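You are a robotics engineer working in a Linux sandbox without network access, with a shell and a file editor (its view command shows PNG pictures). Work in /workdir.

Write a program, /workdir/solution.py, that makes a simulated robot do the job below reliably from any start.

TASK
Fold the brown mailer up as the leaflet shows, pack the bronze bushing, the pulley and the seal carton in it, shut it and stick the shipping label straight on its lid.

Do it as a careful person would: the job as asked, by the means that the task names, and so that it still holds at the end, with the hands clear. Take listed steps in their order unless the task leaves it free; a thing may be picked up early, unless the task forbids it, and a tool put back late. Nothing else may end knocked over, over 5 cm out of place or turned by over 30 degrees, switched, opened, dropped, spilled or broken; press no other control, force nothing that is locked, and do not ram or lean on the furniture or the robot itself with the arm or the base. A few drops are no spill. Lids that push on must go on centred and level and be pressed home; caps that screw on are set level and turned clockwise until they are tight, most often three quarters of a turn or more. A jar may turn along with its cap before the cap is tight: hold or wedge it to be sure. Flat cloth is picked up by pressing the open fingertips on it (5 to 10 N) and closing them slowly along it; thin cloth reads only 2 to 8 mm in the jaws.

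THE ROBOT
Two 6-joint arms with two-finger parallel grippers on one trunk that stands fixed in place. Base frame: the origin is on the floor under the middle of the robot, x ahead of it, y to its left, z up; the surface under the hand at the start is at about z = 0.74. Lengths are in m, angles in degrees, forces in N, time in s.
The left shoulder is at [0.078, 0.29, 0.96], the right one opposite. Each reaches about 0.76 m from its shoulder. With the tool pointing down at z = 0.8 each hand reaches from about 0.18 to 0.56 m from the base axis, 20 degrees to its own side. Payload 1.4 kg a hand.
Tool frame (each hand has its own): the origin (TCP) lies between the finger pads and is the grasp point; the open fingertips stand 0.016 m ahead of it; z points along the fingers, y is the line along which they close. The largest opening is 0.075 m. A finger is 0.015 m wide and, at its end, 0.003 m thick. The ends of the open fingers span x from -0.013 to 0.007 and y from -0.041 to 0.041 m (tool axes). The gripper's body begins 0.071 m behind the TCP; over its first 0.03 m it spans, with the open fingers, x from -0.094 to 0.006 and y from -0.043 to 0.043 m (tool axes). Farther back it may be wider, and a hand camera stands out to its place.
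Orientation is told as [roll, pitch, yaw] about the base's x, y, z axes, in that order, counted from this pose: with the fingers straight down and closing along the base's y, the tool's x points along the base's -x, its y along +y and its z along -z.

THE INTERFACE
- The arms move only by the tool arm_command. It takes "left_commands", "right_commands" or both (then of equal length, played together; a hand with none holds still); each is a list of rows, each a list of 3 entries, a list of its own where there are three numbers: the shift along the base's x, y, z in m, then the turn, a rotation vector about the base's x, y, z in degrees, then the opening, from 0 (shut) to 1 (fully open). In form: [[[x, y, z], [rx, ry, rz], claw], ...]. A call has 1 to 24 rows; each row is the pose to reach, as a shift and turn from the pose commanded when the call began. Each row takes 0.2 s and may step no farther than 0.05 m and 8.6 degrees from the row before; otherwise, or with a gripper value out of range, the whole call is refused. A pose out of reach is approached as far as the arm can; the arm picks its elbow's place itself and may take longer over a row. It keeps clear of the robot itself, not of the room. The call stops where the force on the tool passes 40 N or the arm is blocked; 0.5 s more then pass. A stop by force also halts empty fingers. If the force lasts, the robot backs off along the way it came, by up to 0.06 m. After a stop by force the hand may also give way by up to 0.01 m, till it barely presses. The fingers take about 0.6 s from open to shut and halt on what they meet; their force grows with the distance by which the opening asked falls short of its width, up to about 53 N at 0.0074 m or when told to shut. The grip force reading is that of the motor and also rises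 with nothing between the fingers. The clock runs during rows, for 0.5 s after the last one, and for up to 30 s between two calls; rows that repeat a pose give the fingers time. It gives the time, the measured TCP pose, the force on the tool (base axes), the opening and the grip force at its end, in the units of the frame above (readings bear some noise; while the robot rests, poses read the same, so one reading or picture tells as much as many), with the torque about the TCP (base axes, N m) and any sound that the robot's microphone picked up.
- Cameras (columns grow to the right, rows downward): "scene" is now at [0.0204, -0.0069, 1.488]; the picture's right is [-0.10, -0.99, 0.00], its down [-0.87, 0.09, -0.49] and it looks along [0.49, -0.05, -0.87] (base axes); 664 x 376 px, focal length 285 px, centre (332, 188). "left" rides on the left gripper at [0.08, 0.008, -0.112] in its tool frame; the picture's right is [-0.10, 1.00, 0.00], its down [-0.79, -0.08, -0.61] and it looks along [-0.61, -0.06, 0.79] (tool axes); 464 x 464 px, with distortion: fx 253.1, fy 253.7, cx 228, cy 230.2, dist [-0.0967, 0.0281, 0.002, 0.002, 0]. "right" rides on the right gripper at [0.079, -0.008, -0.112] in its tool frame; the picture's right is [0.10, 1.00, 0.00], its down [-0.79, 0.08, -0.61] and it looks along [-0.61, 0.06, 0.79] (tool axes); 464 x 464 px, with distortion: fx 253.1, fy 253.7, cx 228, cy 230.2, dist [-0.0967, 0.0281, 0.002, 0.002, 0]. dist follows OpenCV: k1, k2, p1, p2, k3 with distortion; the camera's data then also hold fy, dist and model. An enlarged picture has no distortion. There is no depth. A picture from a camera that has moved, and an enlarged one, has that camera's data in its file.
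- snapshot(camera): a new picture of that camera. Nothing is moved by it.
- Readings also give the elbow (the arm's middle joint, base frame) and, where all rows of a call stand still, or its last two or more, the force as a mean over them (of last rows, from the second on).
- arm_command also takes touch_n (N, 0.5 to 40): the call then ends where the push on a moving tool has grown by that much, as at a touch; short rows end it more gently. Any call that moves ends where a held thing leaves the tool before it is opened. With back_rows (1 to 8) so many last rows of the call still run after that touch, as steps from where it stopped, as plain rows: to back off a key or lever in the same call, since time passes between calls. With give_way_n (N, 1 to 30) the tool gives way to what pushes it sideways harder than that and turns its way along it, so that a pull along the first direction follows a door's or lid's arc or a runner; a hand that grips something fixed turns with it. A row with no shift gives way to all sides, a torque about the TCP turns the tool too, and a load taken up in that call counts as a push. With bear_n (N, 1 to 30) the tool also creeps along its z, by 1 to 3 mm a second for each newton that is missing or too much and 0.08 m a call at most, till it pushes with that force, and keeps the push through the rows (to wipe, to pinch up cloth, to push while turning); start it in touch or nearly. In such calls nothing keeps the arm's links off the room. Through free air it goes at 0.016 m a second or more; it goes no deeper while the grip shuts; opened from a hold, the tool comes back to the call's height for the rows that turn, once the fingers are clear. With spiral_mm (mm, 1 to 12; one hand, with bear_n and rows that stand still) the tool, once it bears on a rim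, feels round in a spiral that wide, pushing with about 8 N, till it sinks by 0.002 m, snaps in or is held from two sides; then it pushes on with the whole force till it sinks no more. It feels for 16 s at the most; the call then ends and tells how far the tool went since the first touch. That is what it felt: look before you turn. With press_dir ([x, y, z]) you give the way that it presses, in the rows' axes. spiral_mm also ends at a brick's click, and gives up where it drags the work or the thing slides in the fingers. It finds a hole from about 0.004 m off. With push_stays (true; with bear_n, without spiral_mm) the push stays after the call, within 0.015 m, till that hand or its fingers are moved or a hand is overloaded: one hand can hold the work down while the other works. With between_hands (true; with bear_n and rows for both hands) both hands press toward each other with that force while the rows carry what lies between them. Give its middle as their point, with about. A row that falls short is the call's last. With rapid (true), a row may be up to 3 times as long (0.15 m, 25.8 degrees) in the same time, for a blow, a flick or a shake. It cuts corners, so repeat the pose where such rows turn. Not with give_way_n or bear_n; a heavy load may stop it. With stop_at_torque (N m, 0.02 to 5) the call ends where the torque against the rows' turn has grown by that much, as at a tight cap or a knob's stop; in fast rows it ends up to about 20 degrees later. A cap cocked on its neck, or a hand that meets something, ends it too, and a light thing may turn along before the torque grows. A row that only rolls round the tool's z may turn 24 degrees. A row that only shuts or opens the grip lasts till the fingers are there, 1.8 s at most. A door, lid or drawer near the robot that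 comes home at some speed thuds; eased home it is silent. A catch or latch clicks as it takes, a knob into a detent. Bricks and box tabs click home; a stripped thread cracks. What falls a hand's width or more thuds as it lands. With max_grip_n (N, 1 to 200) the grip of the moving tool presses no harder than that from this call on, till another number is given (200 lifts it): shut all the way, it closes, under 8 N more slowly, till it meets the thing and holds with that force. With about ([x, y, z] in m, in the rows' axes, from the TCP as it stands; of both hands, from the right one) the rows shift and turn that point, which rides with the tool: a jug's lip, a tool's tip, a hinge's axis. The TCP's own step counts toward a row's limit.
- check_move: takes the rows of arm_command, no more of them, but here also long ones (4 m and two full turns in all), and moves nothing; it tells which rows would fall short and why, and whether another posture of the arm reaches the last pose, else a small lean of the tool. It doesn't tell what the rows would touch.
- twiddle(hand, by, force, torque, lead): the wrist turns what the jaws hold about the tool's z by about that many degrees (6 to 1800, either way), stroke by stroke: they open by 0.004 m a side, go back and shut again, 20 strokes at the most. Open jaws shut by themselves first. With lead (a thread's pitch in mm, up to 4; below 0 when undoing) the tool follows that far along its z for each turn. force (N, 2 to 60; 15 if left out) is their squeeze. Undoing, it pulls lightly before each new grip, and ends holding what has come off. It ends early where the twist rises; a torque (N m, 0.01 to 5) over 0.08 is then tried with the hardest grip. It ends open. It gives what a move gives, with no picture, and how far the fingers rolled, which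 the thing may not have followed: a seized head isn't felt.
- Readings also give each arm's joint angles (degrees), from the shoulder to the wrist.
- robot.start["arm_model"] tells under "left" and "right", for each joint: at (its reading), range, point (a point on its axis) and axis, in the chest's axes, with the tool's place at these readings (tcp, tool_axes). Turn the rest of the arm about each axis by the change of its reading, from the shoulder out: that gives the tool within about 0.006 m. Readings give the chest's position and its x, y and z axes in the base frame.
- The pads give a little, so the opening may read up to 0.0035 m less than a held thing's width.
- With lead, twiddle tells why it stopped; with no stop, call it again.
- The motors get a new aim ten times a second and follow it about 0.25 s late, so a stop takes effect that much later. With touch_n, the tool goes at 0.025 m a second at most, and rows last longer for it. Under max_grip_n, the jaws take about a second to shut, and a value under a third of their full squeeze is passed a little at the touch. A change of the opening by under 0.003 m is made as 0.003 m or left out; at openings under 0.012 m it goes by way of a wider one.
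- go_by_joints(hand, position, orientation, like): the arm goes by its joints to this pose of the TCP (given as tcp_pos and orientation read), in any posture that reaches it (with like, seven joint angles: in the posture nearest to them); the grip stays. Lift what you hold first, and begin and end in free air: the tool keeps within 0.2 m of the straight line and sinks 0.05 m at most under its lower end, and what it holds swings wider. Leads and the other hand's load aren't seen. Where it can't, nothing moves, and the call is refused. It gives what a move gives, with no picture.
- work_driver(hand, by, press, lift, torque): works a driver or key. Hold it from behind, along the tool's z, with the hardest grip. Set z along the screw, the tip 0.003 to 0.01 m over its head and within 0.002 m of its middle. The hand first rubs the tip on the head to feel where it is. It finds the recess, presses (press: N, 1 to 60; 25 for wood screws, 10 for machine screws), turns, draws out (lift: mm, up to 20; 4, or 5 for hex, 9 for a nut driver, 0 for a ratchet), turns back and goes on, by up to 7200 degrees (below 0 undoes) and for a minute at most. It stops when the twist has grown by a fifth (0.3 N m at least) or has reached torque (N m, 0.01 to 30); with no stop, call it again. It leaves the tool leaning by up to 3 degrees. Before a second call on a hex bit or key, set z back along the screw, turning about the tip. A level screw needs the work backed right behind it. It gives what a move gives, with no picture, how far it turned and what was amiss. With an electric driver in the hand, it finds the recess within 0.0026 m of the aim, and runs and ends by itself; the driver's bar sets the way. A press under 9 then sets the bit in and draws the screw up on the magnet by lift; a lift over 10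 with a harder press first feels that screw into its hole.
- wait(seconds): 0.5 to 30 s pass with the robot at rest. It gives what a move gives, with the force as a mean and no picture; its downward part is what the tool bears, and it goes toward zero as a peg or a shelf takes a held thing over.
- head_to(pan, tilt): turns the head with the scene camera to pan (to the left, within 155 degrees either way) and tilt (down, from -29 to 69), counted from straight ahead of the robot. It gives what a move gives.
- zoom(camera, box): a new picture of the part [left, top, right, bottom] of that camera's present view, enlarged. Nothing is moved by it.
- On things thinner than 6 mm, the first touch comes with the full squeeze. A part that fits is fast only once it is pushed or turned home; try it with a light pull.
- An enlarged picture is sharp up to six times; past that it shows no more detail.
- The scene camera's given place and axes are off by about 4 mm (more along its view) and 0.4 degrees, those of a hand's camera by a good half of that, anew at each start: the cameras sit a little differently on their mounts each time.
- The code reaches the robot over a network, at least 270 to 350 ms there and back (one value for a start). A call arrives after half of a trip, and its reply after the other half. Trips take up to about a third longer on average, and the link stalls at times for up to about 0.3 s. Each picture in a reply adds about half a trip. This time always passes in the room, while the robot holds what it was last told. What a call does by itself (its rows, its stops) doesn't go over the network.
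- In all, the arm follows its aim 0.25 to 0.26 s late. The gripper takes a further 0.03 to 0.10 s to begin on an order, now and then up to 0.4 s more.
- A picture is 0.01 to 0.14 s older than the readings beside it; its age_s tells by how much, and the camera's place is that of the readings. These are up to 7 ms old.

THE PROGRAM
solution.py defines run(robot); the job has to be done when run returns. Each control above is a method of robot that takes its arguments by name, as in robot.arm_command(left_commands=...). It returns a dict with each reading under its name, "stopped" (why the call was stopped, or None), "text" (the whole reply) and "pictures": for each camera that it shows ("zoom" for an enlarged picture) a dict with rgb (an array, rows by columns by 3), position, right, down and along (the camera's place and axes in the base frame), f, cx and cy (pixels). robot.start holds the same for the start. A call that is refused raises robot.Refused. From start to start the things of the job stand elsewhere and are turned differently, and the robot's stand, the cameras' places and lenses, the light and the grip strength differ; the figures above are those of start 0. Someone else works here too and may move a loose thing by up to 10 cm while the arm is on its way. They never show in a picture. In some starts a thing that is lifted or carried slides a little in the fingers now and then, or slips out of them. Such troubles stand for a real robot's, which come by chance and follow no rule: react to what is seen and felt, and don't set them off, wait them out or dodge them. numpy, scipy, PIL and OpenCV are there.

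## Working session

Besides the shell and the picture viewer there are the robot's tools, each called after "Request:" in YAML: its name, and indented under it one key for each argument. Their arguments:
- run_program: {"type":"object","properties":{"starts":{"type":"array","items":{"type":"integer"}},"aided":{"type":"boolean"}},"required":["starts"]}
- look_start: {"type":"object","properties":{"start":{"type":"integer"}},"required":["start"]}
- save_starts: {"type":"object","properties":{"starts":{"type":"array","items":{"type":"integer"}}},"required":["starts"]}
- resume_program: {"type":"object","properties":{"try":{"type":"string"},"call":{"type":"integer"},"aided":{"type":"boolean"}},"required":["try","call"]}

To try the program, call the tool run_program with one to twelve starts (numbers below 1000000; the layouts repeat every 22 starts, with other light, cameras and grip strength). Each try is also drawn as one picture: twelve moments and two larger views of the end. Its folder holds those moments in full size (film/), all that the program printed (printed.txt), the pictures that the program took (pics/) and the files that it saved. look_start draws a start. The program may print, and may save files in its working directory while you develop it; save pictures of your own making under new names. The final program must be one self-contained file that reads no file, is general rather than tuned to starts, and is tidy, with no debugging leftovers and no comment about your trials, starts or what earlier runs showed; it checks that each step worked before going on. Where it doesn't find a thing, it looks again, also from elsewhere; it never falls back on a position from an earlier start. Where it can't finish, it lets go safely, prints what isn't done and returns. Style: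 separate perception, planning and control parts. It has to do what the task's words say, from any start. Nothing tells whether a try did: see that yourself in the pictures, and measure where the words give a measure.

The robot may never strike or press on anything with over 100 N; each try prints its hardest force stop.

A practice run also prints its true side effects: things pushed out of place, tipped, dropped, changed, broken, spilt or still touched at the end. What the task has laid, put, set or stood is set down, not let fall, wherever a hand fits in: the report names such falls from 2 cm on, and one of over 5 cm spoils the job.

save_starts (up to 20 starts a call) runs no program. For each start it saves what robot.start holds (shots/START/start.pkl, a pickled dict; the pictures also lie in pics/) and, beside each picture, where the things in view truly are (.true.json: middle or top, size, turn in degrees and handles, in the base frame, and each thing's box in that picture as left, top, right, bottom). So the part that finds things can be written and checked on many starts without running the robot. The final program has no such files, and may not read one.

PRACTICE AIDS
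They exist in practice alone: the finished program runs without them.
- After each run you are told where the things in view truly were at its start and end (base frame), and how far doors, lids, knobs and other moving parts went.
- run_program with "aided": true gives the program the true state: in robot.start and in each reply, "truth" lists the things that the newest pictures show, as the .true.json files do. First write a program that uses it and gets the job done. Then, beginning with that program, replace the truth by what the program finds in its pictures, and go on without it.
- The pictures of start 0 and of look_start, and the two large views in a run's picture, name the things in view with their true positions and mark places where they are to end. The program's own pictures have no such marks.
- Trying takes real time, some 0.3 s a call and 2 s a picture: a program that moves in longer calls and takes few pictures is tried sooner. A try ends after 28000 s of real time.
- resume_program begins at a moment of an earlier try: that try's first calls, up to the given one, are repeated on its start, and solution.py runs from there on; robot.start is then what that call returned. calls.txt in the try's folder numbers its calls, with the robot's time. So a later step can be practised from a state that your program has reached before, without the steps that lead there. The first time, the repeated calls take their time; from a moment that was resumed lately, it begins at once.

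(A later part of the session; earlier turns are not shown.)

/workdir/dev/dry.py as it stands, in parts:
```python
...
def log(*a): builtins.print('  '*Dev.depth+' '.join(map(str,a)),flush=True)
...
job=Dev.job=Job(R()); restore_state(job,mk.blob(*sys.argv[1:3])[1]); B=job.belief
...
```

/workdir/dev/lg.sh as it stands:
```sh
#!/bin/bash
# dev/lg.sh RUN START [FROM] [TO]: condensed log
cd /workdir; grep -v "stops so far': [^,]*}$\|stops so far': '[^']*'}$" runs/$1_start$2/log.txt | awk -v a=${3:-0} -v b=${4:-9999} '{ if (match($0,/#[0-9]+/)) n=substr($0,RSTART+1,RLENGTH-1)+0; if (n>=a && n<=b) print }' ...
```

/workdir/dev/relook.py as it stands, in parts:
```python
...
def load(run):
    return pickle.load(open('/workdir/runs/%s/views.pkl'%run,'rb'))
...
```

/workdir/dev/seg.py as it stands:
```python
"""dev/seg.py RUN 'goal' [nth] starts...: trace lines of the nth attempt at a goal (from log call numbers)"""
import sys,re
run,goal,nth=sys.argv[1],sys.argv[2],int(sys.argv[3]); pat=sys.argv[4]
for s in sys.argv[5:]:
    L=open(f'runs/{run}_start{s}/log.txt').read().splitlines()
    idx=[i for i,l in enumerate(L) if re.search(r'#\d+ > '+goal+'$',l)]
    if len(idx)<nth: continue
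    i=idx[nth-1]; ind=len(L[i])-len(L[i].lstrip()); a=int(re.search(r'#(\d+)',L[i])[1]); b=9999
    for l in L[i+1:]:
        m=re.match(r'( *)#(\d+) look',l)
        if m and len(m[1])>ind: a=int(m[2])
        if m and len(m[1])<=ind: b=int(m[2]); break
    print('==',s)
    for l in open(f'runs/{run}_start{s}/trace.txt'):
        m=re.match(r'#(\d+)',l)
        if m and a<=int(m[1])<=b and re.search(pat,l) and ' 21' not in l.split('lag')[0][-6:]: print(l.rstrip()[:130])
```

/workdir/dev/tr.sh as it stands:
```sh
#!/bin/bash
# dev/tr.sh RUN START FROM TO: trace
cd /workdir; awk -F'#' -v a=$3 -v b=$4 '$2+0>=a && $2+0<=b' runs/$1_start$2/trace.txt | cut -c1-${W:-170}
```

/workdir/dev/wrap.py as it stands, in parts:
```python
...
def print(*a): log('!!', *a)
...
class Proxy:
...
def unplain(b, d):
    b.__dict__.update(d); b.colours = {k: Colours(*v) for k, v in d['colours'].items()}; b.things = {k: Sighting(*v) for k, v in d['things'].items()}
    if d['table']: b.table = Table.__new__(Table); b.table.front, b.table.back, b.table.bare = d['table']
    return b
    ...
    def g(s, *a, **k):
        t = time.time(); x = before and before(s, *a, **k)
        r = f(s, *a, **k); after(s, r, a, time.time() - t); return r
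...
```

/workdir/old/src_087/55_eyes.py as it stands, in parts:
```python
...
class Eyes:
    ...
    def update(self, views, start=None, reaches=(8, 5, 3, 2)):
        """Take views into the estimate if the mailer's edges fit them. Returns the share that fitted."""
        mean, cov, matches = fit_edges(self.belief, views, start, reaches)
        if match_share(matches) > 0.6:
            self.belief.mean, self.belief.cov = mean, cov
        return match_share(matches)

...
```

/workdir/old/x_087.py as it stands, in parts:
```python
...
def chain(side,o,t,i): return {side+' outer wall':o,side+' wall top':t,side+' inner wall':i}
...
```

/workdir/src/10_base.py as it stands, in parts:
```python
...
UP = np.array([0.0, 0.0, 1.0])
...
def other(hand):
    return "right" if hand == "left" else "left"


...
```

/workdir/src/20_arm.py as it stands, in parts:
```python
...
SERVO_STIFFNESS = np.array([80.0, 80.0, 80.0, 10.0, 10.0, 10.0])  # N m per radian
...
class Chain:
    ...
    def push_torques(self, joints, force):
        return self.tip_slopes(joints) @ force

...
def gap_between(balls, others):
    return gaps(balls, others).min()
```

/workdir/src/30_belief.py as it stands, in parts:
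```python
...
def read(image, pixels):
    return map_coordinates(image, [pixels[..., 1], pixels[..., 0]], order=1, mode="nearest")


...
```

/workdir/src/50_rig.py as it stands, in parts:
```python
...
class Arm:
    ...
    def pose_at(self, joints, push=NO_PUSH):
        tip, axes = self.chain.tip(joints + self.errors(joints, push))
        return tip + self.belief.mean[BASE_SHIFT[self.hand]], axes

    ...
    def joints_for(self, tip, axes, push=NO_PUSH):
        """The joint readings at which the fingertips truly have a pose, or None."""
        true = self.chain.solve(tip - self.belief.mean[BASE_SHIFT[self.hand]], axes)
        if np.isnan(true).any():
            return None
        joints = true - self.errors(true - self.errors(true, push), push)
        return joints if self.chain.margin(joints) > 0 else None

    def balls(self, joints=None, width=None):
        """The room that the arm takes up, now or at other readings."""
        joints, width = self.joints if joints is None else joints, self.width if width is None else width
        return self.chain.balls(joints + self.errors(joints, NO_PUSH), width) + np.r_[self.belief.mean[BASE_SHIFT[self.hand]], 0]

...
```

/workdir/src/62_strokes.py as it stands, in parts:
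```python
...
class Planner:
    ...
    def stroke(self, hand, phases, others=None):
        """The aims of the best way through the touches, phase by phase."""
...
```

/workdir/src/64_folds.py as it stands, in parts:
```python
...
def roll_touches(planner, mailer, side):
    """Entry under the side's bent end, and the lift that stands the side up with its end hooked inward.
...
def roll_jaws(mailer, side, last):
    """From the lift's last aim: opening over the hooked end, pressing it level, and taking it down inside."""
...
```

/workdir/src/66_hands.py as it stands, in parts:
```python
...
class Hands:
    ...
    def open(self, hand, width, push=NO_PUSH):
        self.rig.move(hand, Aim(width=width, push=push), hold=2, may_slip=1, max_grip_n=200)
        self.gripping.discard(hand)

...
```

```bash
cd /workdir && W=170 dev/lg.sh 115 132 | tail -32; dev/tr.sh 115 132 44 100 | cut -c1-110 | grep -v " 2[12][0-9]\]"
```

```text
#0 == finding the mailer, the parts and the label (0 s)
table 0.270 0.750 (463,-66,-105)
#50 look p22 1s (463,-66,-105) d(1,-1,-0)  
#50 == making room for the work (109 s)
#50 > setting the pulley aside
  carry take lean 0 put tilt 0 z [0.0, 0.0, -1.0] x [-0.8, -0.5, 0.0]
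!! Trouble with setting the pulley aside: the pulley is not square in the grip
#68 look p25 1s (463,-66,-105) d(1,-1,-0)  
#68 > setting the pulley aside
  carry take lean 0 put tilt 0 z [0.0, 0.0, -1.0] x [-0.8, -0.5, 0.0]
!! Trouble with setting the pulley aside: the pulley is not square in the grip
#87 look p28 1s (463,-66,-105) d(1,-1,-0)  
#87 > setting the pulley aside
  carry take lean 0 put tilt 0 z [0.0, 0.0, -1.0] x [-0.8, -0.5, 0.0]
!! Trouble with setting the pulley aside: the pulley is not square in the grip
#106 look p31 1s (463,-66,-105) d(1,-1,-0)  
#106 > setting the pulley aside
  carry take lean 0 put tilt 0 z [0.0, 0.0, -1.0] x [-0.8, -0.5, 0.0]
  #115 EXTRA {'stopped': 'stopped in row 1 (left hand): the force on the tool passed its limit at 40 N (the readings are from after the stop); the commanded pose is now t
!! Trouble with setting the pulley aside: stopped in row 1 (left hand): the force on the tool passed its limit at 40 N (the readings are from after the stop); the command
#125 look p34 1s (463,-66,-105) d(1,-1,-0)  
#125 > setting the pulley aside
  carry take lean 0 put tilt 0 z [0.0, 0.0, -1.0] x [-0.8, -0.5, 0.0]
!! Trouble with setting the pulley aside: the pulley is not square in the grip
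#144 look p37 1s (463,-66,-105) d(1,-1,-0)  
FAILED setting the pulley aside did not come right
calls 144 real 269 s
#53 l [-239 -237 77] lag[1 2 3] F[1 2 -0] w75  
#55 l [-240 -238 25] lag[2 4 -1] F[-1 -0 2] w75  
#56 l [-238 -235 10] lag[0 0 -1] F[-0 0 2] w75  
#57 l [-238 -235 4] lag[0 1 -6] F[1 -4 16] w75  
#58 l [-239 -235 5] lag[1 0 -7] F[2 -3 17] w75  
#59 l [-238 -235 4] lag[0 0 -6] F[1 -5 14] w75  
#60 l [-238 -236 79] lag[0 1 1] F[-1 0 -1] w75  
#71 l [-238 -236 78] lag[0 2 2] F[-0 2 -1] w75  
#73 l [-238 -238 23] lag[-0 4 1] F[0 0 2] w75  
#74 l [-237 -234 9] lag[-1 -0 -0] F[0 0 2] w75  
#75 l [-237 -234 8] lag[-1 0 1] F[-1 1 2] w75  
#76 l [-238 -235 4] lag[-0 1 -6] F[1 -3 16] w75  
#77 l [-238 -235 4] lag[-0 1 -6] F[1 -2 15] w64  
#78 l [-238 -230 5] lag[-0 -4 -7] F[2 -1 14] w75  
#79 l [-237 -234 79] lag[-0 3 1] F[-0 0 -1] w75  
#90 l [-237 -234 79] lag[-1 -1 1] F[-0 2 -1] w75  
#92 l [-238 -238 21] lag[0 4 3] F[-0 -1 1] w75  
#93 l [-238 -236 8] lag[-0 1 1] F[-0 -1 0] w75  
#94 l [-237 -234 8] lag[-1 -0 1] F[-1 -0 2] w75  
#95 l [-238 -234 4] lag[0 -0 -6] F[2 -2 14] w75  
#96 l [-238 -234 4] lag[-0 0 -6] F[2 -2 14] w70  
#97 l [-237 -232 5] lag[-1 -2 -7] F[2 0 12] w75  
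#98 l [-238 -235 79] lag[1 2 1] F[0 0 -0] w75  
```

```bash
cd /workdir && python3 dev/seg.py 115 'the right side wall' 1 '^#\d+' 113 124 | cut -c1-130 | grep -v "^#[0-9]* l.* w0 *$"
```

```text
== 113
#491 r [263 -14 46] lag[-1 1 1] F[0 1 1] w0
#492 r [247 -19 18] lag[-1 3 2] F[-0 -1 2] w0
#493 r [238 -18 4] lag[-1 -1 0] F[1 0 2] w0
#494 r [237 -20 3] lag[0 1 1] F[0 -1 2] w0
#495 r [223 -19 5] lag[-2 1 -1] F[3 -4 2] w0
#496 r [187 -19 62] lag[-4 1 3] F[2 1 -1] w0  rI=40 rO=12 rT=13
#497 r [125 -21 102] lag[-2 2 0] F[3 -4 1] w0  rI=35 rO=56 rT=10
#498 r [182 -20 32] lag[-1 1 1] F[2 -3 2] w0  rI=20 rO=26 rT=1
#499 r [117 -23 79] lag[3 3 2] F[2 -1 -1] w0  rO=71
#500 r [90 -21 81] lag[-8 3 2] F[6 -2 1] w0  rI=22 rO=90 rT=5
#501 r [105 -21 82] lag[-5 -1 1] F[-2 3 3] w36 (401,128,-91) rI=30 rT=15
#502 r [102 -21 78] lag[-7 -1 -2] F[7 -3 6] w36  rI=36 rT=24
#503 r [94 -22 68] lag[-3 -1 -0] F[4 -1 5] w36  rI=32 rT=72
#504 r [86 -21 56] lag[5 -1 6] F[1 0 4] w36  rT=94
#505 r [84 -22 44] lag[4 -0 0] F[1 -1 3] w39  rfe=94 rI=39 rT=98
#506 r [79 -21 17] lag[6 -1 1] F[-1 1 2] w33  rbe=93 rfe=92 rI=58
#507 r [80 -20 10] lag[6 -2 -2] F[0 1 6] w28  rbe=91 rI=66 rT=96
#508 r [83 -20 10] lag[3 -2 -2] F[0 -0 -2] w9 (402,133,-92) bw=91 lbe=94 rfe=90 rI=110 rT=70
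#509 r [84 -20 12] lag[-1 -0 -2] F[4 -3 -1] w9 (402,133,-92 tilt 1)
#510 r [79 -16 16] lag[4 -3 -6] F[3 -2 0] w20 (403,132,-91)
#511 r [72 -10 32] lag[6 -6 -6] F[1 -0 -1] w20 (406,138,-91)
#512 r [73 -11 32] lag[6 -5 -6] F[-1 1 0] w9 (406,143,-92)
#513 r [72 -12 32] lag[6 -5 -4] F[-1 2 9] w9
#514 r [72 -13 31] lag[7 -3 -4] F[-2 2 14] w9
#515 r [75 -16 26] lag[0 0 0] F[-3 2 19] w9  rI=106 rT=74
#516 r [87 -27 3] lag[-12 12 23] F[-1 3 10] w24 (404,137,-92) rI=101 rT=79
#517 r [87 -27 3] lag[0 0 0] F[-1 2 12] w24
#518 r [87 -27 3] lag[0 0 0] F[-2 1 10] w24
#522 r [663 -161 183] lag[-33 34 37] F[2 1 -1] w9 (279,-453,-108 tilt 19) lfe=73
== 124
#497 r [270 -22 42] lag[-4 3 1] F[-1 1 1] w0
#498 r [249 -22 18] lag[-3 3 0] F[1 0 1] w0
#499 r [236 -18 4] lag[-2 -1 -0] F[-0 -2 1] w0
#500 r [236 -18 4] lag[-2 -0 0] F[1 -1 2] w0
#501 r [235 -17 5] lag[-0 -1 -0] F[0 -2 1] w0
#502 r [215 -17 4] lag[-2 -1 -0] F[1 -3 2] w0
#503 r [184 -21 63] lag[-1 3 2] F[1 0 -3] w0  rI=35 rO=19 rT=7
#504 r [126 -20 99] lag[-3 1 3] F[2 -3 -1] w0  rI=41 rO=54 rT=10
#505 r [184 -17 36] lag[-2 -1 -1] F[0 -2 1] w0  rI=23 rO=24 rT=1
#506 r [116 -19 82] lag[4 -0 -1] F[3 -3 2] w0  rI=25 rO=72
#507 r [91 -20 80] lag[-10 2 3] F[6 -5 3] w0  rO=91 rT=4
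#508 r [110 -20 82] lag[-10 -2 1] F[-2 3 3] w36  rI=28 rT=8
#509 r [107 -20 80] lag[-12 -2 -4] F[7 -5 7] w33  rT=10
#510 r [104 -21 79] lag[-17 -2 -13] F[9 -3 10] w33  rI=33 rT=24
#511 r [100 -21 74] lag[-20 -3 -22] F[11 -4 16] w35  rI=27 rT=66
#512 r [102 -21 73] lag[-14 -1 -29] F[7 -2 16] w40 (409,130,-90)
#513 r [105 -36 145] lag[-5 -0 1] F[1 -0 -2] w41  rI=23 rT=36
#514 l [-64 -9 69] lag[-0 1 1] F[1 2 -1] w0 (408,130,-90)
#515 r [631 -148 221] lag[-1 1 -1] F[2 2 0] w0
```

```bash
cd /workdir && grep -n "EXTRA\|REFUSED\|cost" runs/115_start113/log.txt | tail -12 | cut -c1-330; dev/tr.sh 115 113 484 531 | grep "^#[0-9]* l" | cut -c1-120; python3 - <<'EOF'
import pickle,cv2,numpy as np
V=pickle.load(open('/workdir/runs/115_start113/views.pkl','rb'))
for i,v in enumerate(V):
    if 480<v['n']<495: print(i,v['n'],{h:np.degrees(q).round() for h,q in v['view'][2].items()}); last=v
cv2.imwrite('/workdir/tmp/a.png',cv2.imdecode(last['view'][1]['rgb'],1)[...,::-1])
EOF
grep -n "^51[0-9]\|^50[89]" runs/115_start113/calls.txt | cut -c1-200
```

```text
11:  carry lean 0 cost 0.0
18:  carry lean 0 cost 0.0
32:  pinch left [-30. 214.] z [0.0, 0.0, -1.0] tilt 52 cost 1.9
40:  pinch left [-40. -52.] z [0.17, 0.0, -0.98] tilt 52 cost 2.3
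42:  #156 EXTRA {'stopped': 'stopped in row 2 (left hand): the held thing left the tool; the commanded pose is now the measured one'}
55:    plan left z [0.0, 0.0, -1.0] x [-1.0, -0.0, 0.0] cost 0.0
101:    pinch right [163. -28.] z [-0.0, 0.34, -0.94] tilt 36 cost 6.1
106:  #515 EXTRA {'right hand out of reach, approached as far as the arm can': 'row 2 (row 2: the arm would meet the other arm; short by 0.014 m and 2.0 degrees)'}
108:#517 EXTRA {'right hand out of reach, approached as far as the arm can': 'row 1 (row 1: the arm would meet the other arm; short by 0.033 m and 4.0 degrees)'}
109:#518 EXTRA {'right hand out of reach, approached as far as the arm can': 'row 1 (row 1: the arm would meet the other arm; short by 0.006 m and 1.0 degrees)'}
110:#519 EXTRA {'left hand out of reach, approached as far as the arm can': 'row 1 (row 1: the arm would meet the other arm; short by 0.034 m and 7.0 degrees)'}
111:#520 EXTRA {'left hand out of reach, approached as far as the arm can': 'row 1 (row 1: the arm would meet the other arm; short by 0.007 m and 1.0 degrees)'}
#486 l [-61 -6 66] lag[2 5 0] F[-0 1 2] w0  
#488 l [-38 17 14] lag[2 1 -0] F[-1 -3 2] w0  
#489 l [-38 15 4] lag[2 3 2] F[1 3 16] w0  
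#519 l [-39 17 8] lag[0 0 0] F[-2 0 2] w0  
#520 l [-39 17 8] lag[0 0 0] F[-1 1 1] w0  
#526 l [-369 -153 213] lag[-1 7 7] F[3 -2 -1] w0  
103 485 {'left': array([-44.,   9.,  95.,  73.,  88., -25.]), 'right': array([-42.,   9.,  96.,  72.,  90., -24.])}
104 487 {'left': array([ 11.,  10., 138.,  -1.,  66., -37.]), 'right': array([-43.,   9.,  96.,  73.,  90., -24.])}
105 490 {'left': array([ 15.,  27., 136., -16.,  68., -34.]), 'right': array([-43.,   8.,  96.,  73.,  90., -24.])}
508:508 1308.5 s arm_command
509:509 1310.0 s arm_command
510:510 1311.6 s arm_command
511:511 1313.3 s arm_command
512:512 1316.6 s arm_command
513:513 1318.4 s arm_command
514:514 1319.9 s arm_command
515:515 1321.2 s arm_command
516:516 1322.8 s arm_command
517:517 1323.9 s arm_command
518:518 1324.9 s arm_command
519:519 1326.0 s arm_command
```

View /workdir/runs/115_start113/film.png

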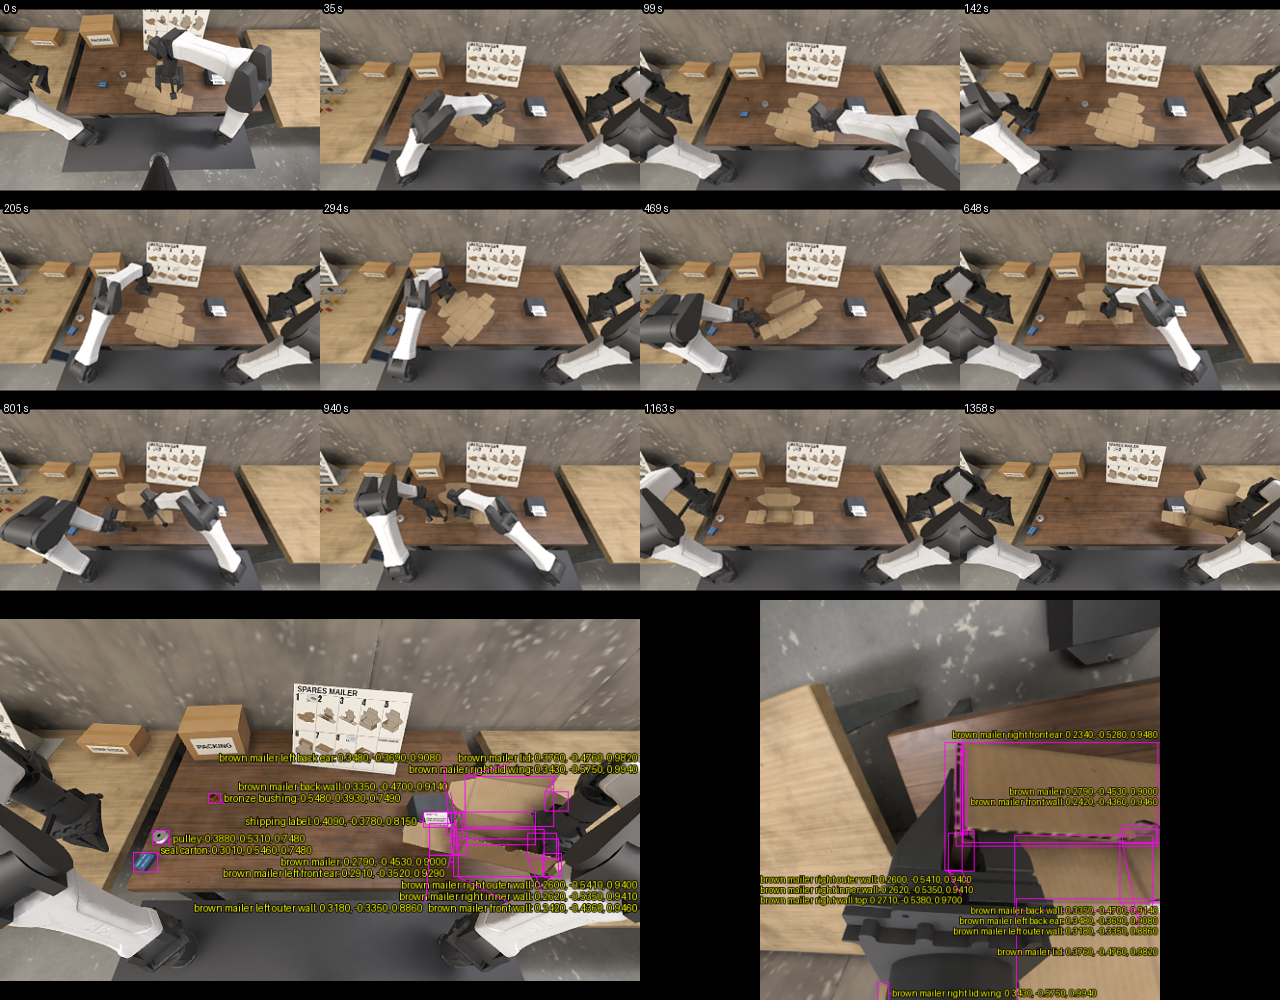

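```bash
cd /workdir && cat > tmp/g.py <<'EOF'
import glob,re
def case(run,side):
    L=open(f'/workdir/runs/{run}/trace.txt').read().split(f'> the {side} side wall')
    if len(L)<2: return
    m=re.search(r'#(\d+) [lr] .* w3[3-6]',L[1])
    if not m: return
    n=int(m[1]); V=pickle.load(open(f'/workdir/runs/{run}/views.pkl','rb')); v=[v for v in V if v['n']<n][-1]
    T=B.table; unplain(B,pickle.loads(v['prior'])); B.table=T; M=job.mailer; H=job.rig.arms[other(side)]; A=job.rig.arms[side]
    H.joints=v['view'][2][other(side)]; H.width=0
    P=job.planner; last=P.stroke(side,roll_touches(P,M,side))[1][-1]
    hc=H.joints+H.chain.push_torques(H.joints,-16*UP)/SERVO_STIFFNESS
    out=[]
    for aim,f in ((roll_jaws(M,side,last)[1][-1],5),(roll_jaws(M,side,last)[2][-1],3),(roll_jaws(M,side,last)[2][-1],24)):
        q=A.joints_for(aim.tip,aim.axes); c=q+A.chain.push_torques(q,-f*UP)/SERVO_STIFFNESS
        a,b=A.chain.balls(c,.02),H.chain.balls(hc,0); D=cdist(a[:,:3],b[:,:3])-a[:,3:]-b[:,3]; i,j=np.unravel_index(D.argmin(),D.shape)
        out.append('%3.0f/%3.0f/%3.0f(%d,%d)'%(1e3*gap_between(A.chain.balls(q,.02),H.chain.balls(H.joints,0)),1e3*gap_between(a,H.chain.balls(H.joints,0)),1e3*D.min(),i,j))
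    tip,ax=H.pose_at(H.joints); txt=open(f'/workdir/runs/{run}/log.txt').read()
    log(run,side,*out,'holder',((tip-M.origin)@M.axes*1e3).round()[:2],'z',np.round(ax[:,2]@M.axes,2).tolist(),'x',np.round(ax[:,0]@M.axes,1).tolist(),'w x',np.round(last.axes[:,0]@M.axes,1).tolist(),txt.count('meet the other'))
for r in sorted(glob.glob('/workdir/runs/115_*'))+glob.glob('/workdir/runs/114_start31'):
    for side in ('right','left'): case(os.path.basename(r),side)
sys.exit()
EOF
python3 dev/dry.py 114_start31 318 3 "$(cat tmp/g.py)" | grep -v cost; grep -h "meet the other" runs/1[01]*/log.txt | wc -l;  grep -l "meet the other" runs/1[01]*/log.txt
```

```text
115_start101 right  49/ 49/ 79(85,66)  39/ 35/ 58(85,66)  39/ 27/ 60(99,66) holder [-39.  13.] z [0.45, 0.37, -0.81] x [-0.7, -0.5, -0.6] w x [0.0, -1.0, -0.2] 0
115_start101 left  53/ 58/ 71(78,99)  37/ 38/ 61(74,99)  37/ 50/ 64(99,99) holder [ 41. -11.] z [-0.19, 0.38, -0.9] x [0.1, -0.9, -0.4] w x [0.0, -1.0, -0.2] 0
115_start102 right  64/ 60/ 83(99,99)  47/ 45/ 61(99,99)  47/ 42/ 60(99,66) holder [-43. -12.] z [0.21, 0.41, -0.89] x [-0.2, -0.9, -0.4] w x [-0.0, -1.0, -0.2] 0
115_start102 left  59/ 63/ 72(78,99)  45/ 46/ 66(78,99)  45/ 55/ 68(99,99) holder [ 39. -12.] z [-0.21, 0.37, -0.91] x [0.1, -0.9, -0.4] w x [0.0, -1.0, -0.2] 0
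115_start106 right  55/ 53/ 80(85,66)  39/ 41/ 54(85,66)  39/ 32/ 57(99,66) holder [-38.  14.] z [0.47, 0.33, -0.82] x [-0.7, -0.4, -0.6] w x [-0.0, -1.0, -0.2] 0
115_start106 left  59/ 57/ 70(78,99)  41/ 41/ 65(78,99)  41/ 46/ 63(99,99) holder [ 41. -16.] z [-0.18, 0.36, -0.92] x [0.1, -0.9, -0.4] w x [-0.0, -1.0, -0.2] 0
115_start111 right  57/ 53/ 79(99,99)  40/ 42/ 57(99,99)  40/ 45/ 72(99,99) holder [-40. -16.] z [0.07, 0.42, -0.9] x [0.2, -0.9, -0.4] w x [0.0, -1.0, -0.2] 0
115_start111 left  60/ 65/ 75(82,99)  49/ 49/ 67(78,99)  49/ 59/ 74(99,99) holder [ 40. -11.] z [-0.17, 0.41, -0.9] x [-0.0, -0.9, -0.4] w x [-0.0, -1.0, -0.2] 0
115_start113 right  39/ 38/ 69(28,66)  23/ 26/ 42(85,66)  23/ 22/ 47(99,66) holder [-40.  10.] z [0.44, 0.38, -0.82] x [-0.6, -0.5, -0.6] w x [-0.0, -1.0, -0.2] 6
115_start124 right  61/ 61/ 89(85,66)  47/ 42/ 66(85,66)  47/ 40/ 62(99,66) holder [-41.  15.] z [0.4, 0.44, -0.8] x [-0.5, -0.6, -0.6] w x [-0.0, -1.0, -0.2] 0
115_start124 left  63/ 66/ 76(78,99)  48/ 48/ 70(78,99)  48/ 59/ 71(99,99) holder [ 43. -15.] z [-0.17, 0.35, -0.92] x [0.0, -0.9, -0.4] w x [0.0, -1.0, -0.2] 0
115_start127 right  58/ 53/ 75(99,99)  38/ 39/ 51(99,99)  38/ 40/ 56(99,66) holder [-42. -13.] z [0.22, 0.4, -0.89] x [-0.2, -0.9, -0.4] w x [-0.0, -1.0, -0.2] 0
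115_start127 left  53/ 52/ 92(74,99)  29/ 31/ 81(82,67)  29/ 43/ 80(70,66) holder [ 40. -17.] z [-0.5, -0.05, -0.86] x [0.9, 0.2, -0.5] w x [-0.0, -1.0, -0.2] 0
115_start31 right  50/ 50/ 72(85,66)  26/ 32/ 46(85,65)  26/ 29/ 52(99,65) holder [-38. -19.] z [0.56, -0.04, -0.83] x [-0.8, -0.1, -0.6] w x [-0.0, -1.0, -0.2] 0
115_start31 left  54/ 60/ 67(82,99)  39/ 41/ 63(82,99)  39/ 52/ 69(99,99) holder [ 40. -19.] z [-0.18, 0.34, -0.92] x [0.0, -0.9, -0.3] w x [0.0, -1.0, -0.2] 0
115_start32 right  46/ 44/ 68(28,66)  26/ 32/ 41(85,66)  26/ 28/ 45(99,66) holder [-41.  13.] z [0.45, 0.36, -0.82] x [-0.6, -0.5, -0.6] w x [0.0, -1.0, -0.2] 0
115_start32 left  47/ 44/ 66(82,99)  32/ 35/ 62(78,99)  32/ 39/ 65(99,99) holder [ 39. -17.] z [-0.22, 0.35, -0.91] x [0.2, -0.9, -0.4] w x [0.0, -1.0, -0.2] 0
115_start35 right  53/ 53/ 77(85,99)  37/ 32/ 63(85,66)  37/ 30/ 64(99,66) holder [-38.  13.] z [0.13, 0.56, -0.82] x [-0.1, -0.8, -0.6] w x [-0.0, -1.0, -0.1] 0
115_start35 left  50/ 54/ 67(74,99)  36/ 36/ 58(74,99)  36/ 47/ 61(99,99) holder [ 41. -12.] z [-0.19, 0.37, -0.91] x [0.2, -0.9, -0.4] w x [0.0, -1.0, -0.2] 0
114_start31 left  37/ 36/ 69(82,99)  21/ 23/ 57(82,99)  21/ 33/ 75(82,99) holder [18.  8.] z [-0.24, 0.59, -0.77] x [0.1, -0.8, -0.6] w x [-0.0, -1.0, -0.2] 0
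10
runs/107_start10/log.txt
runs/109_start10/log.txt
runs/115_start113/log.txt
```

```bash
cd /workdir && cat > dev/rolls.py <<'EOF'
import sys,re,glob
for r in sorted(glob.glob(f'runs/{sys.argv[1]}_start*')):
    T=open(r+'/trace.txt').read()
    for m in re.finditer(r'> the (right|left) side wall\n(.*?)(?=> the (?:right|left) side wall|> the tuck|\Z)',T,re.S):
        s=m[1][0]; L=[l for l in m[2].splitlines() if re.match(r'#\d+ '+s,l)]; st={}; rows=[]
        for l in L:
            st.update(re.findall(s+r'([OTI])=(-?\d+)',l)); g=re.search(r'\[(-?\d+) -?\d+ (-?\d+)\] lag\[(-?\d+) -?\d+ (-?\d+)\] F\[(-?\d+) -?\d+ (-?\d+)\] w(\d+)',l)
            rows.append((int(g[7]),'%d,%s F%d,%s O%s T%s I%s'%(abs(int(g[1])),g[2],abs(int(g[5])),g[6],st.get('O',0),st.get('T',0),st.get('I',0))))
        k=[i for i,(w,t) in enumerate(rows) if 30<=w<=40 and i and rows[i-1][0]==0 and int(t.split(',')[1].split()[0])>60]
        if k: print(r[14:],s,' | '.join(t for w,t in rows[k[0]-1:k[0]+4]))
EOF
python3 dev/rolls.py 115; echo; python3 dev/rolls.py 114 | sed -n '4,12p'
```

```text
101 r 90,81 F7,1 O91 T4 I20 | 108,81 F1,2 O91 T12 I24 | 105,80 F6,7 O91 T16 I27 | 83,61 F4,3 O91 T86 I29 | 85,57 F3,2 O89 T93 I29
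101 l 91,82 F3,2 O91 T7 I20 | 105,82 F1,-0 O91 T18 I27 | 100,78 F3,7 O91 T34 I33 | 94,68 F2,6 O91 T76 I30 | 89,61 F0,4 O91 T89 I30
102 r 90,82 F6,3 O91 T5 I19 | 106,83 F2,1 O91 T12 I26 | 104,81 F8,8 O91 T19 I31 | 83,62 F4,3 O91 T86 I33 | 85,60 F4,2 O91 T86 I35
102 l 90,82 F3,2 O91 T8 I21 | 105,82 F1,1 O91 T20 I26 | 101,79 F3,7 O91 T32 I32 | 90,66 F1,5 O91 T79 I29 | 87,60 F0,4 O91 T87 I29
106 r 89,83 F5,1 O91 T7 I22 | 104,84 F1,3 O91 T18 I28 | 100,79 F5,5 O91 T34 I33 | 96,72 F2,10 O91 T63 I33 | 96,69 F3,15 O91 T67 I39
106 l 89,82 F2,1 O91 T8 I22 | 102,82 F1,2 O91 T18 I29 | 96,77 F2,5 O91 T35 I36 | 93,68 F1,5 O91 T66 I33 | 92,63 F1,5 O91 T84 I31
111 r 89,81 F6,2 O91 T6 I22 | 104,82 F2,2 O91 T16 I28 | 100,80 F5,6 O91 T24 I33 | 91,65 F0,5 O91 T83 I29 | 87,60 F2,4 O91 T86 I36
111 l 90,81 F4,3 O91 T7 I20 | 102,82 F0,2 O91 T24 I29 | 98,78 F4,7 O91 T31 I33 | 94,68 F2,7 O91 T72 I30 | 90,59 F0,4 O91 T92 I29
113 r 90,81 F6,1 O90 T5 I22 | 105,82 F2,3 O90 T15 I30 | 102,78 F7,6 O90 T24 I36 | 94,68 F4,5 O90 T72 I32 | 86,56 F1,4 O90 T94 I32
124 r 91,80 F6,3 O91 T4 I25 | 110,82 F2,3 O91 T8 I28 | 107,80 F7,7 O91 T10 I28 | 104,79 F9,10 O91 T24 I33 | 100,74 F11,16 O91 T66 I27
124 r 77,80 F4,1 O90 T47 I26 | 90,80 F4,1 O85 T52 I33 | 86,71 F3,3 O85 T66 I39 | 89,64 F4,2 O85 T78 I41 | 90,63 F5,2 O85 T78 I41
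124 l 92,80 F3,2 O91 T6 I20 | 108,81 F2,2 O91 T16 I26 | 105,79 F4,8 O91 T20 I28 | 91,66 F2,5 O91 T81 I28 | 87,59 F0,4 O91 T88 I30
127 r 90,81 F6,2 O91 T7 I25 | 105,83 F1,2 O91 T16 I31 | 102,79 F7,6 O91 T22 I37 | 89,64 F3,4 O91 T76 I33 | 87,58 F2,2 O91 T85 I37
127 l 89,82 F2,3 O91 T8 I23 | 102,83 F1,2 O91 T23 I29 | 96,75 F2,5 O91 T45 I34 | 94,68 F2,6 O91 T72 I31 | 90,61 F0,5 O91 T89 I31
31 r 91,78 F4,1 O90 T4 I19 | 107,80 F2,2 O90 T11 I24 | 105,78 F7,5 O90 T13 I24 | 100,75 F7,9 O90 T32 I29 | 78,51 F0,3 O88 T95 I31
31 l 92,81 F3,3 O90 T7 I20 | 107,82 F2,1 O90 T19 I26 | 103,77 F3,8 O90 T33 I31 | 91,65 F2,5 O90 T80 I28 | 89,61 F0,4 O90 T88 I28
32 r 90,81 F4,2 O91 T6 I21 | 106,82 F2,2 O91 T13 I27 | 104,79 F7,7 O91 T22 I32 | 91,65 F3,5 O91 T81 I29 | 85,54 F3,2 O89 T97 I32
32 l 90,80 F3,1 O91 T7 I21 | 102,83 F1,1 O91 T18 I29 | 97,78 F3,7 O91 T28 I34 | 93,68 F3,6 O91 T63 I32 | 90,60 F2,4 O91 T85 I32
35 r 90,81 F7,2 O91 T6 I21 | 107,81 F1,3 O91 T13 I26 | 104,80 F7,6 O91 T17 I28 | 89,66 F4,4 O91 T83 I28 | 83,53 F3,1 O91 T92 I35
35 l 90,81 F3,1 O91 T6 I20 | 104,82 F1,0 O91 T18 I28 | 100,79 F4,8 O91 T24 I33 | 91,67 F1,6 O91 T75 I31 | 87,59 F1,4 O91 T90 I31

101 r 75,83 F2,0 O19 T0 I0 | 91,77 F2,-0 O19 T0 I0 | 90,64 F3,-1 O19 T0 I0 | 92,63 F4,-0 O19 T0 I0 | 96,59 F3,0 O19 T0 I0
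101 r 75,82 F2,0 O19 T0 I92 | 91,76 F5,1 O19 T0 I92 | 88,64 F5,0 O19 T0 I92 | 94,60 F5,-1 O19 T0 I92 | 95,60 F2,0 O19 T0 I92
102 r 88,83 F6,3 O91 T7 I25 | 104,83 F2,3 O91 T18 I29 | 102,81 F6,8 O91 T24 I33 | 82,61 F3,3 O91 T88 I30 | 86,58 F4,2 O89 T92 I30
102 l 87,82 F2,4 O91 T11 I31 | 99,82 F1,3 O91 T23 I37 | 94,76 F3,5 O91 T38 I42 | 93,68 F0,5 O91 T63 I40 | 91,61 F0,5 O91 T83 I37
22 r 87,83 F7,2 O91 T8 I28 | 100,84 F2,3 O91 T20 I33 | 96,77 F5,5 O91 T34 I39 | 90,65 F2,5 O91 T77 I36 | 89,61 F2,3 O91 T89 I34
22 l 89,82 F3,3 O91 T10 I26 | 102,82 F0,3 O91 T24 I32 | 97,76 F2,6 O91 T44 I36 | 92,67 F1,5 O91 T77 I32 | 89,61 F1,4 O91 T88 I32
24 r 87,83 F7,1 O91 T8 I26 | 101,84 F2,3 O91 T20 I30 | 97,80 F5,6 O91 T26 I35 | 93,65 F2,5 O91 T80 I32 | 90,62 F0,4 O91 T88 I30
24 l 87,82 F3,3 O91 T11 I27 | 98,82 F1,2 O91 T25 I33 | 93,75 F1,5 O91 T42 I36 | 91,66 F0,5 O91 T66 I34 | 92,62 F0,5 O91 T81 I32
31 r 89,79 F5,2 O91 T8 I24 | 105,82 F1,3 O91 T11 I26 | 103,78 F7,5 O91 T16 I30 | 95,69 F5,6 O91 T65 I30 | 83,55 F1,4 O91 T91 I34
```

```bash
cd /workdir && for s in 21 102 111; do python3 dev/seg.py 115 'setting the bronze bushing aside' 1 '^#\d+ l' $s; W=140 dev/lg.sh 115 $s | grep -m1 -A0 "xx" ; grep -A7 -m1 "> setting the bronze" runs/115_start$s/log.txt | cut -c1-150; done; python3 dev/seg.py 115 'packing the seal carton' 1 '^#\d+ l' 31 111; grep -A14 -m1 "> packing the seal" runs/115_start31/log.txt | cut -c1-150
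```

```text
== 21
#70 l [188 362 85] lag[1 4 2] F[-4 2 0] w75
#72 l [189 368 24] lag[3 0 0] F[-0 0 2] w75
#73 l [189 368 7] lag[4 1 2] F[-0 0 1] w75
#74 l [190 370 6] lag[3 -1 3] F[-2 1 1] w75
#75 l [191 370 7] lag[1 -1 2] F[-2 1 1] w75
#76 l [193 370 7] lag[-1 -1 2] F[-3 1 1] w75
#77 l [190 371 -1] lag[2 -2 -1] F[-1 -1 6] w75
#78 l [188 373 3] lag[4 -4 3] F[-1 0 -1] w75
#79 l [195 367 8] lag[0 -1 -0] F[-3 2 1] w75
#80 l [194 368 7] lag[1 -1 1] F[-2 0 1] w0
#81 l [194 368 7] lag[1 -1 1] F[-2 1 2] w15
#82 l [194 368 81] lag[0 -1 1] F[1 -1 -2] w15
#67 > setting the bronze bushing aside
  #68 spot bronze bushing p27 (506,258,57) q0.98 true (506,258,749,156) tilt 0
  carry lean 0 cost 0.0
  carry take lean 0 put tilt 0 z [0.0, 0.0, -1.0] x [0.1, 1.0, 0.0]
  #71 hand bronze bushing p28 (508,264,-69) q0.66 true (506,258,749,156) tilt 0
!! Trouble with setting the bronze bushing aside: the bronze bushing is not square in the grip
#90 look p29 1s (494,-153,26) d(1,-1,-0)  
#90 > setting the bronze bushing aside
== 102
#74 l [-292 190 84] lag[-3 -4 1] F[0 -8 -0] w75
#76 l [-287 203 22] lag[2 2 3] F[-2 -8 -1] w75
#77 l [-286 211 14] lag[3 -1 -3] F[-2 -7 2] w75
#78 l [-284 209 11] lag[1 0 1] F[-2 -6 1] w75
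#79 l [-283 210 2] lag[-0 -1 -1] F[0 1 7] w75
#80 l [-281 213 12] lag[-1 -3 -4] F[1 7 -1] w75
#81 l [-283 205 4] lag[-0 2 2] F[1 7 -1] w75
#82 l [-283 206 4] lag[-0 1 2] F[1 5 -1] w0
#83 l [-283 207 4] lag[-0 1 2] F[0 6 -0] w15
#84 l [-293 187 71] lag[-1 2 5] F[1 3 -2] w15
#85 l [-549 -138 220] lag[-1 3 -0] F[-2 3 1] w0
#72 > setting the bronze bushing aside
  #73 spot bronze bushing p27 (616,251,-87) q0.97 true (616,253,749,130) tilt 0
  carry lean 20 cost 6.3
  carry take lean 20 put tilt 2 z [0.14, 0.3, -0.94] x [-0.3, -0.9, -0.3]
  #75 hand bronze bushing p28 (616,256,-47) q0.97 true (616,253,749,130) tilt 0
!! Trouble with setting the bronze bushing aside: the bronze bushing is not square in the grip
#91 look p29 1s (425,-40,-87) d(1,-2,0)  
#91 > setting the bronze bushing aside
== 111
#48 l [345 -126 85] lag[-1 -2 2] F[0 1 -0] w75
#51 l [346 -129 9] lag[-0 0 0] F[0 -1 1] w75
#52 l [346 -128 2] lag[-0 -1 -4] F[-1 1 8] w75
#53 l [348 -124 6] lag[-2 -5 3] F[-2 0 -2] w75
#54 l [347 -127 8] lag[-3 -5 3] F[0 2 -0] w75
#55 l [346 -129 9] lag[-2 -3 2] F[-0 0 -0] w27
#56 l [346 -129 10] lag[-2 -3 1] F[0 0 -1] w26
#57 l [348 -125 39] lag[-2 -4 3] F[-1 -0 -2] w26
#58 l [431 -167 41] lag[0 0 0] F[0 0 -1] w0
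#59 l [431 -167 41] lag[0 0 -0] F[-1 -0 -0] w15
#60 l [430 -168 114] lag[0 1 2] F[0 -2 -1] w15
#46 > setting the bronze bushing aside
  #47 spot bronze bushing p23 (399,443,-64) q0.93 true (402,443,749,-126) tilt 0
  carry lean 0 cost 0.0
  carry take lean 0 put tilt 0 z [0.0, 0.0, -1.0] x [0.9, -0.4, 0.0]
  #49 hand bronze bushing p24 (398,445,-97) q0.60 true (402,443,749,-126) tilt 0
  #58 EXTRA {'stopped': 'stopped in row 4 (left hand): the held thing left the tool; the commanded pose is now the measured one'}
!! Trouble with setting the bronze bushing aside: stopped in row 4 (left hand): the held thing left the tool; the commanded pose is now the measured o
#67 look p25 1s (532,100,131) d(0,0,1)  
== 31
#751 l [-507 1 78] lag[1 1 2] F[3 -4 0] w75
#753 l [-506 -2 24] lag[-1 4 1] F[-1 -0 2] w75
#754 l [-507 -1 7] lag[-1 2 2] F[1 -1 1] w75
#755 l [-507 -1 7] lag[-0 2 2] F[1 -1 1] w75
#756 l [-507 3 7] lag[-0 -1 2] F[-0 -1 2] w75
#757 l [-507 1 7] lag[-0 0 2] F[-0 -2 1] w75
#758 l [-508 0 2] lag[1 1 -4] F[1 1 7] w75
#759 l [-509 -3 1] lag[1 4 -2] F[2 -3 7] w0
#760 l [-507 1 1] lag[0 0 -3] F[-2 2 6] w16
#761 l [-506 0 75] lag[-2 1 1] F[-1 -0 -1] w16
#762 l [-467 -148 220] lag[-2 1 1] F[-1 2 1] w0
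== 111
#785 l [-486 66 78] lag[2 2 2] F[3 -3 0] w75
#788 l [-490 68 8] lag[3 -1 2] F[-1 1 2] w75
#789 l [-487 67 7] lag[-0 0 2] F[0 -2 2] w75
#790 l [-487 67 3] lag[0 0 -5] F[-1 -1 8] w75
#791 l [-488 68 2] lag[1 -1 -4] F[-0 -2 9] w50
#792 l [-483 64 31] lag[-4 3 4] F[-0 -1 -2] w50
#793 l [-386 39 59] lag[0 0 0] F[1 1 -0] w30
#794 l [-386 39 59] lag[0 -0 -0] F[0 -0 -0] w45
#795 l [-391 44 134] lag[-3 -2 -0] F[-2 4 -1] w45
#796 l [-466 -146 221] lag[-1 -0 -0] F[-2 2 1] w0
#749 > packing the seal carton
  #750 spot seal carton p118 (409,536,-20) q0.89 true (410,535,748,-18) tilt 0
  carry lean 0 cost 5.7
  carry take lean 0 put tilt 16 z [0.26, 0.07, -0.96] x [-1.0, 0.0, -0.3]
  #752 hand seal carton p119 (408,539,-19) q0.84 true (410,535,748,-18) tilt 0
!! Trouble with packing the seal carton: the seal carton is not square in the grip
#768 look p120 2s (408,32,-90) d(0,-1,0)  
#768 > packing the seal carton
  #769 spot seal carton p121 (444,568,54) q-1.00 true (392,449,748,-15) tilt 0
  #771 spot seal carton p123 (391,449,-16) q0.88 true (392,449,748,-15) tilt 0
  carry lean 0 cost 5.7
  carry take lean 0 put tilt 16 z [0.26, 0.07, -0.96] x [-1.0, 0.0, -0.3]
  #773 hand seal carton p124 (389,452,-16) q0.84 true (392,449,748,-15) tilt 0
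  #782 glance p125 1s (408,32,-90) d(0,-1,0)  
  #791 spot seal carton p126 (413,36,3) q0.86 true (413,37,751,-178) tilt 0
```

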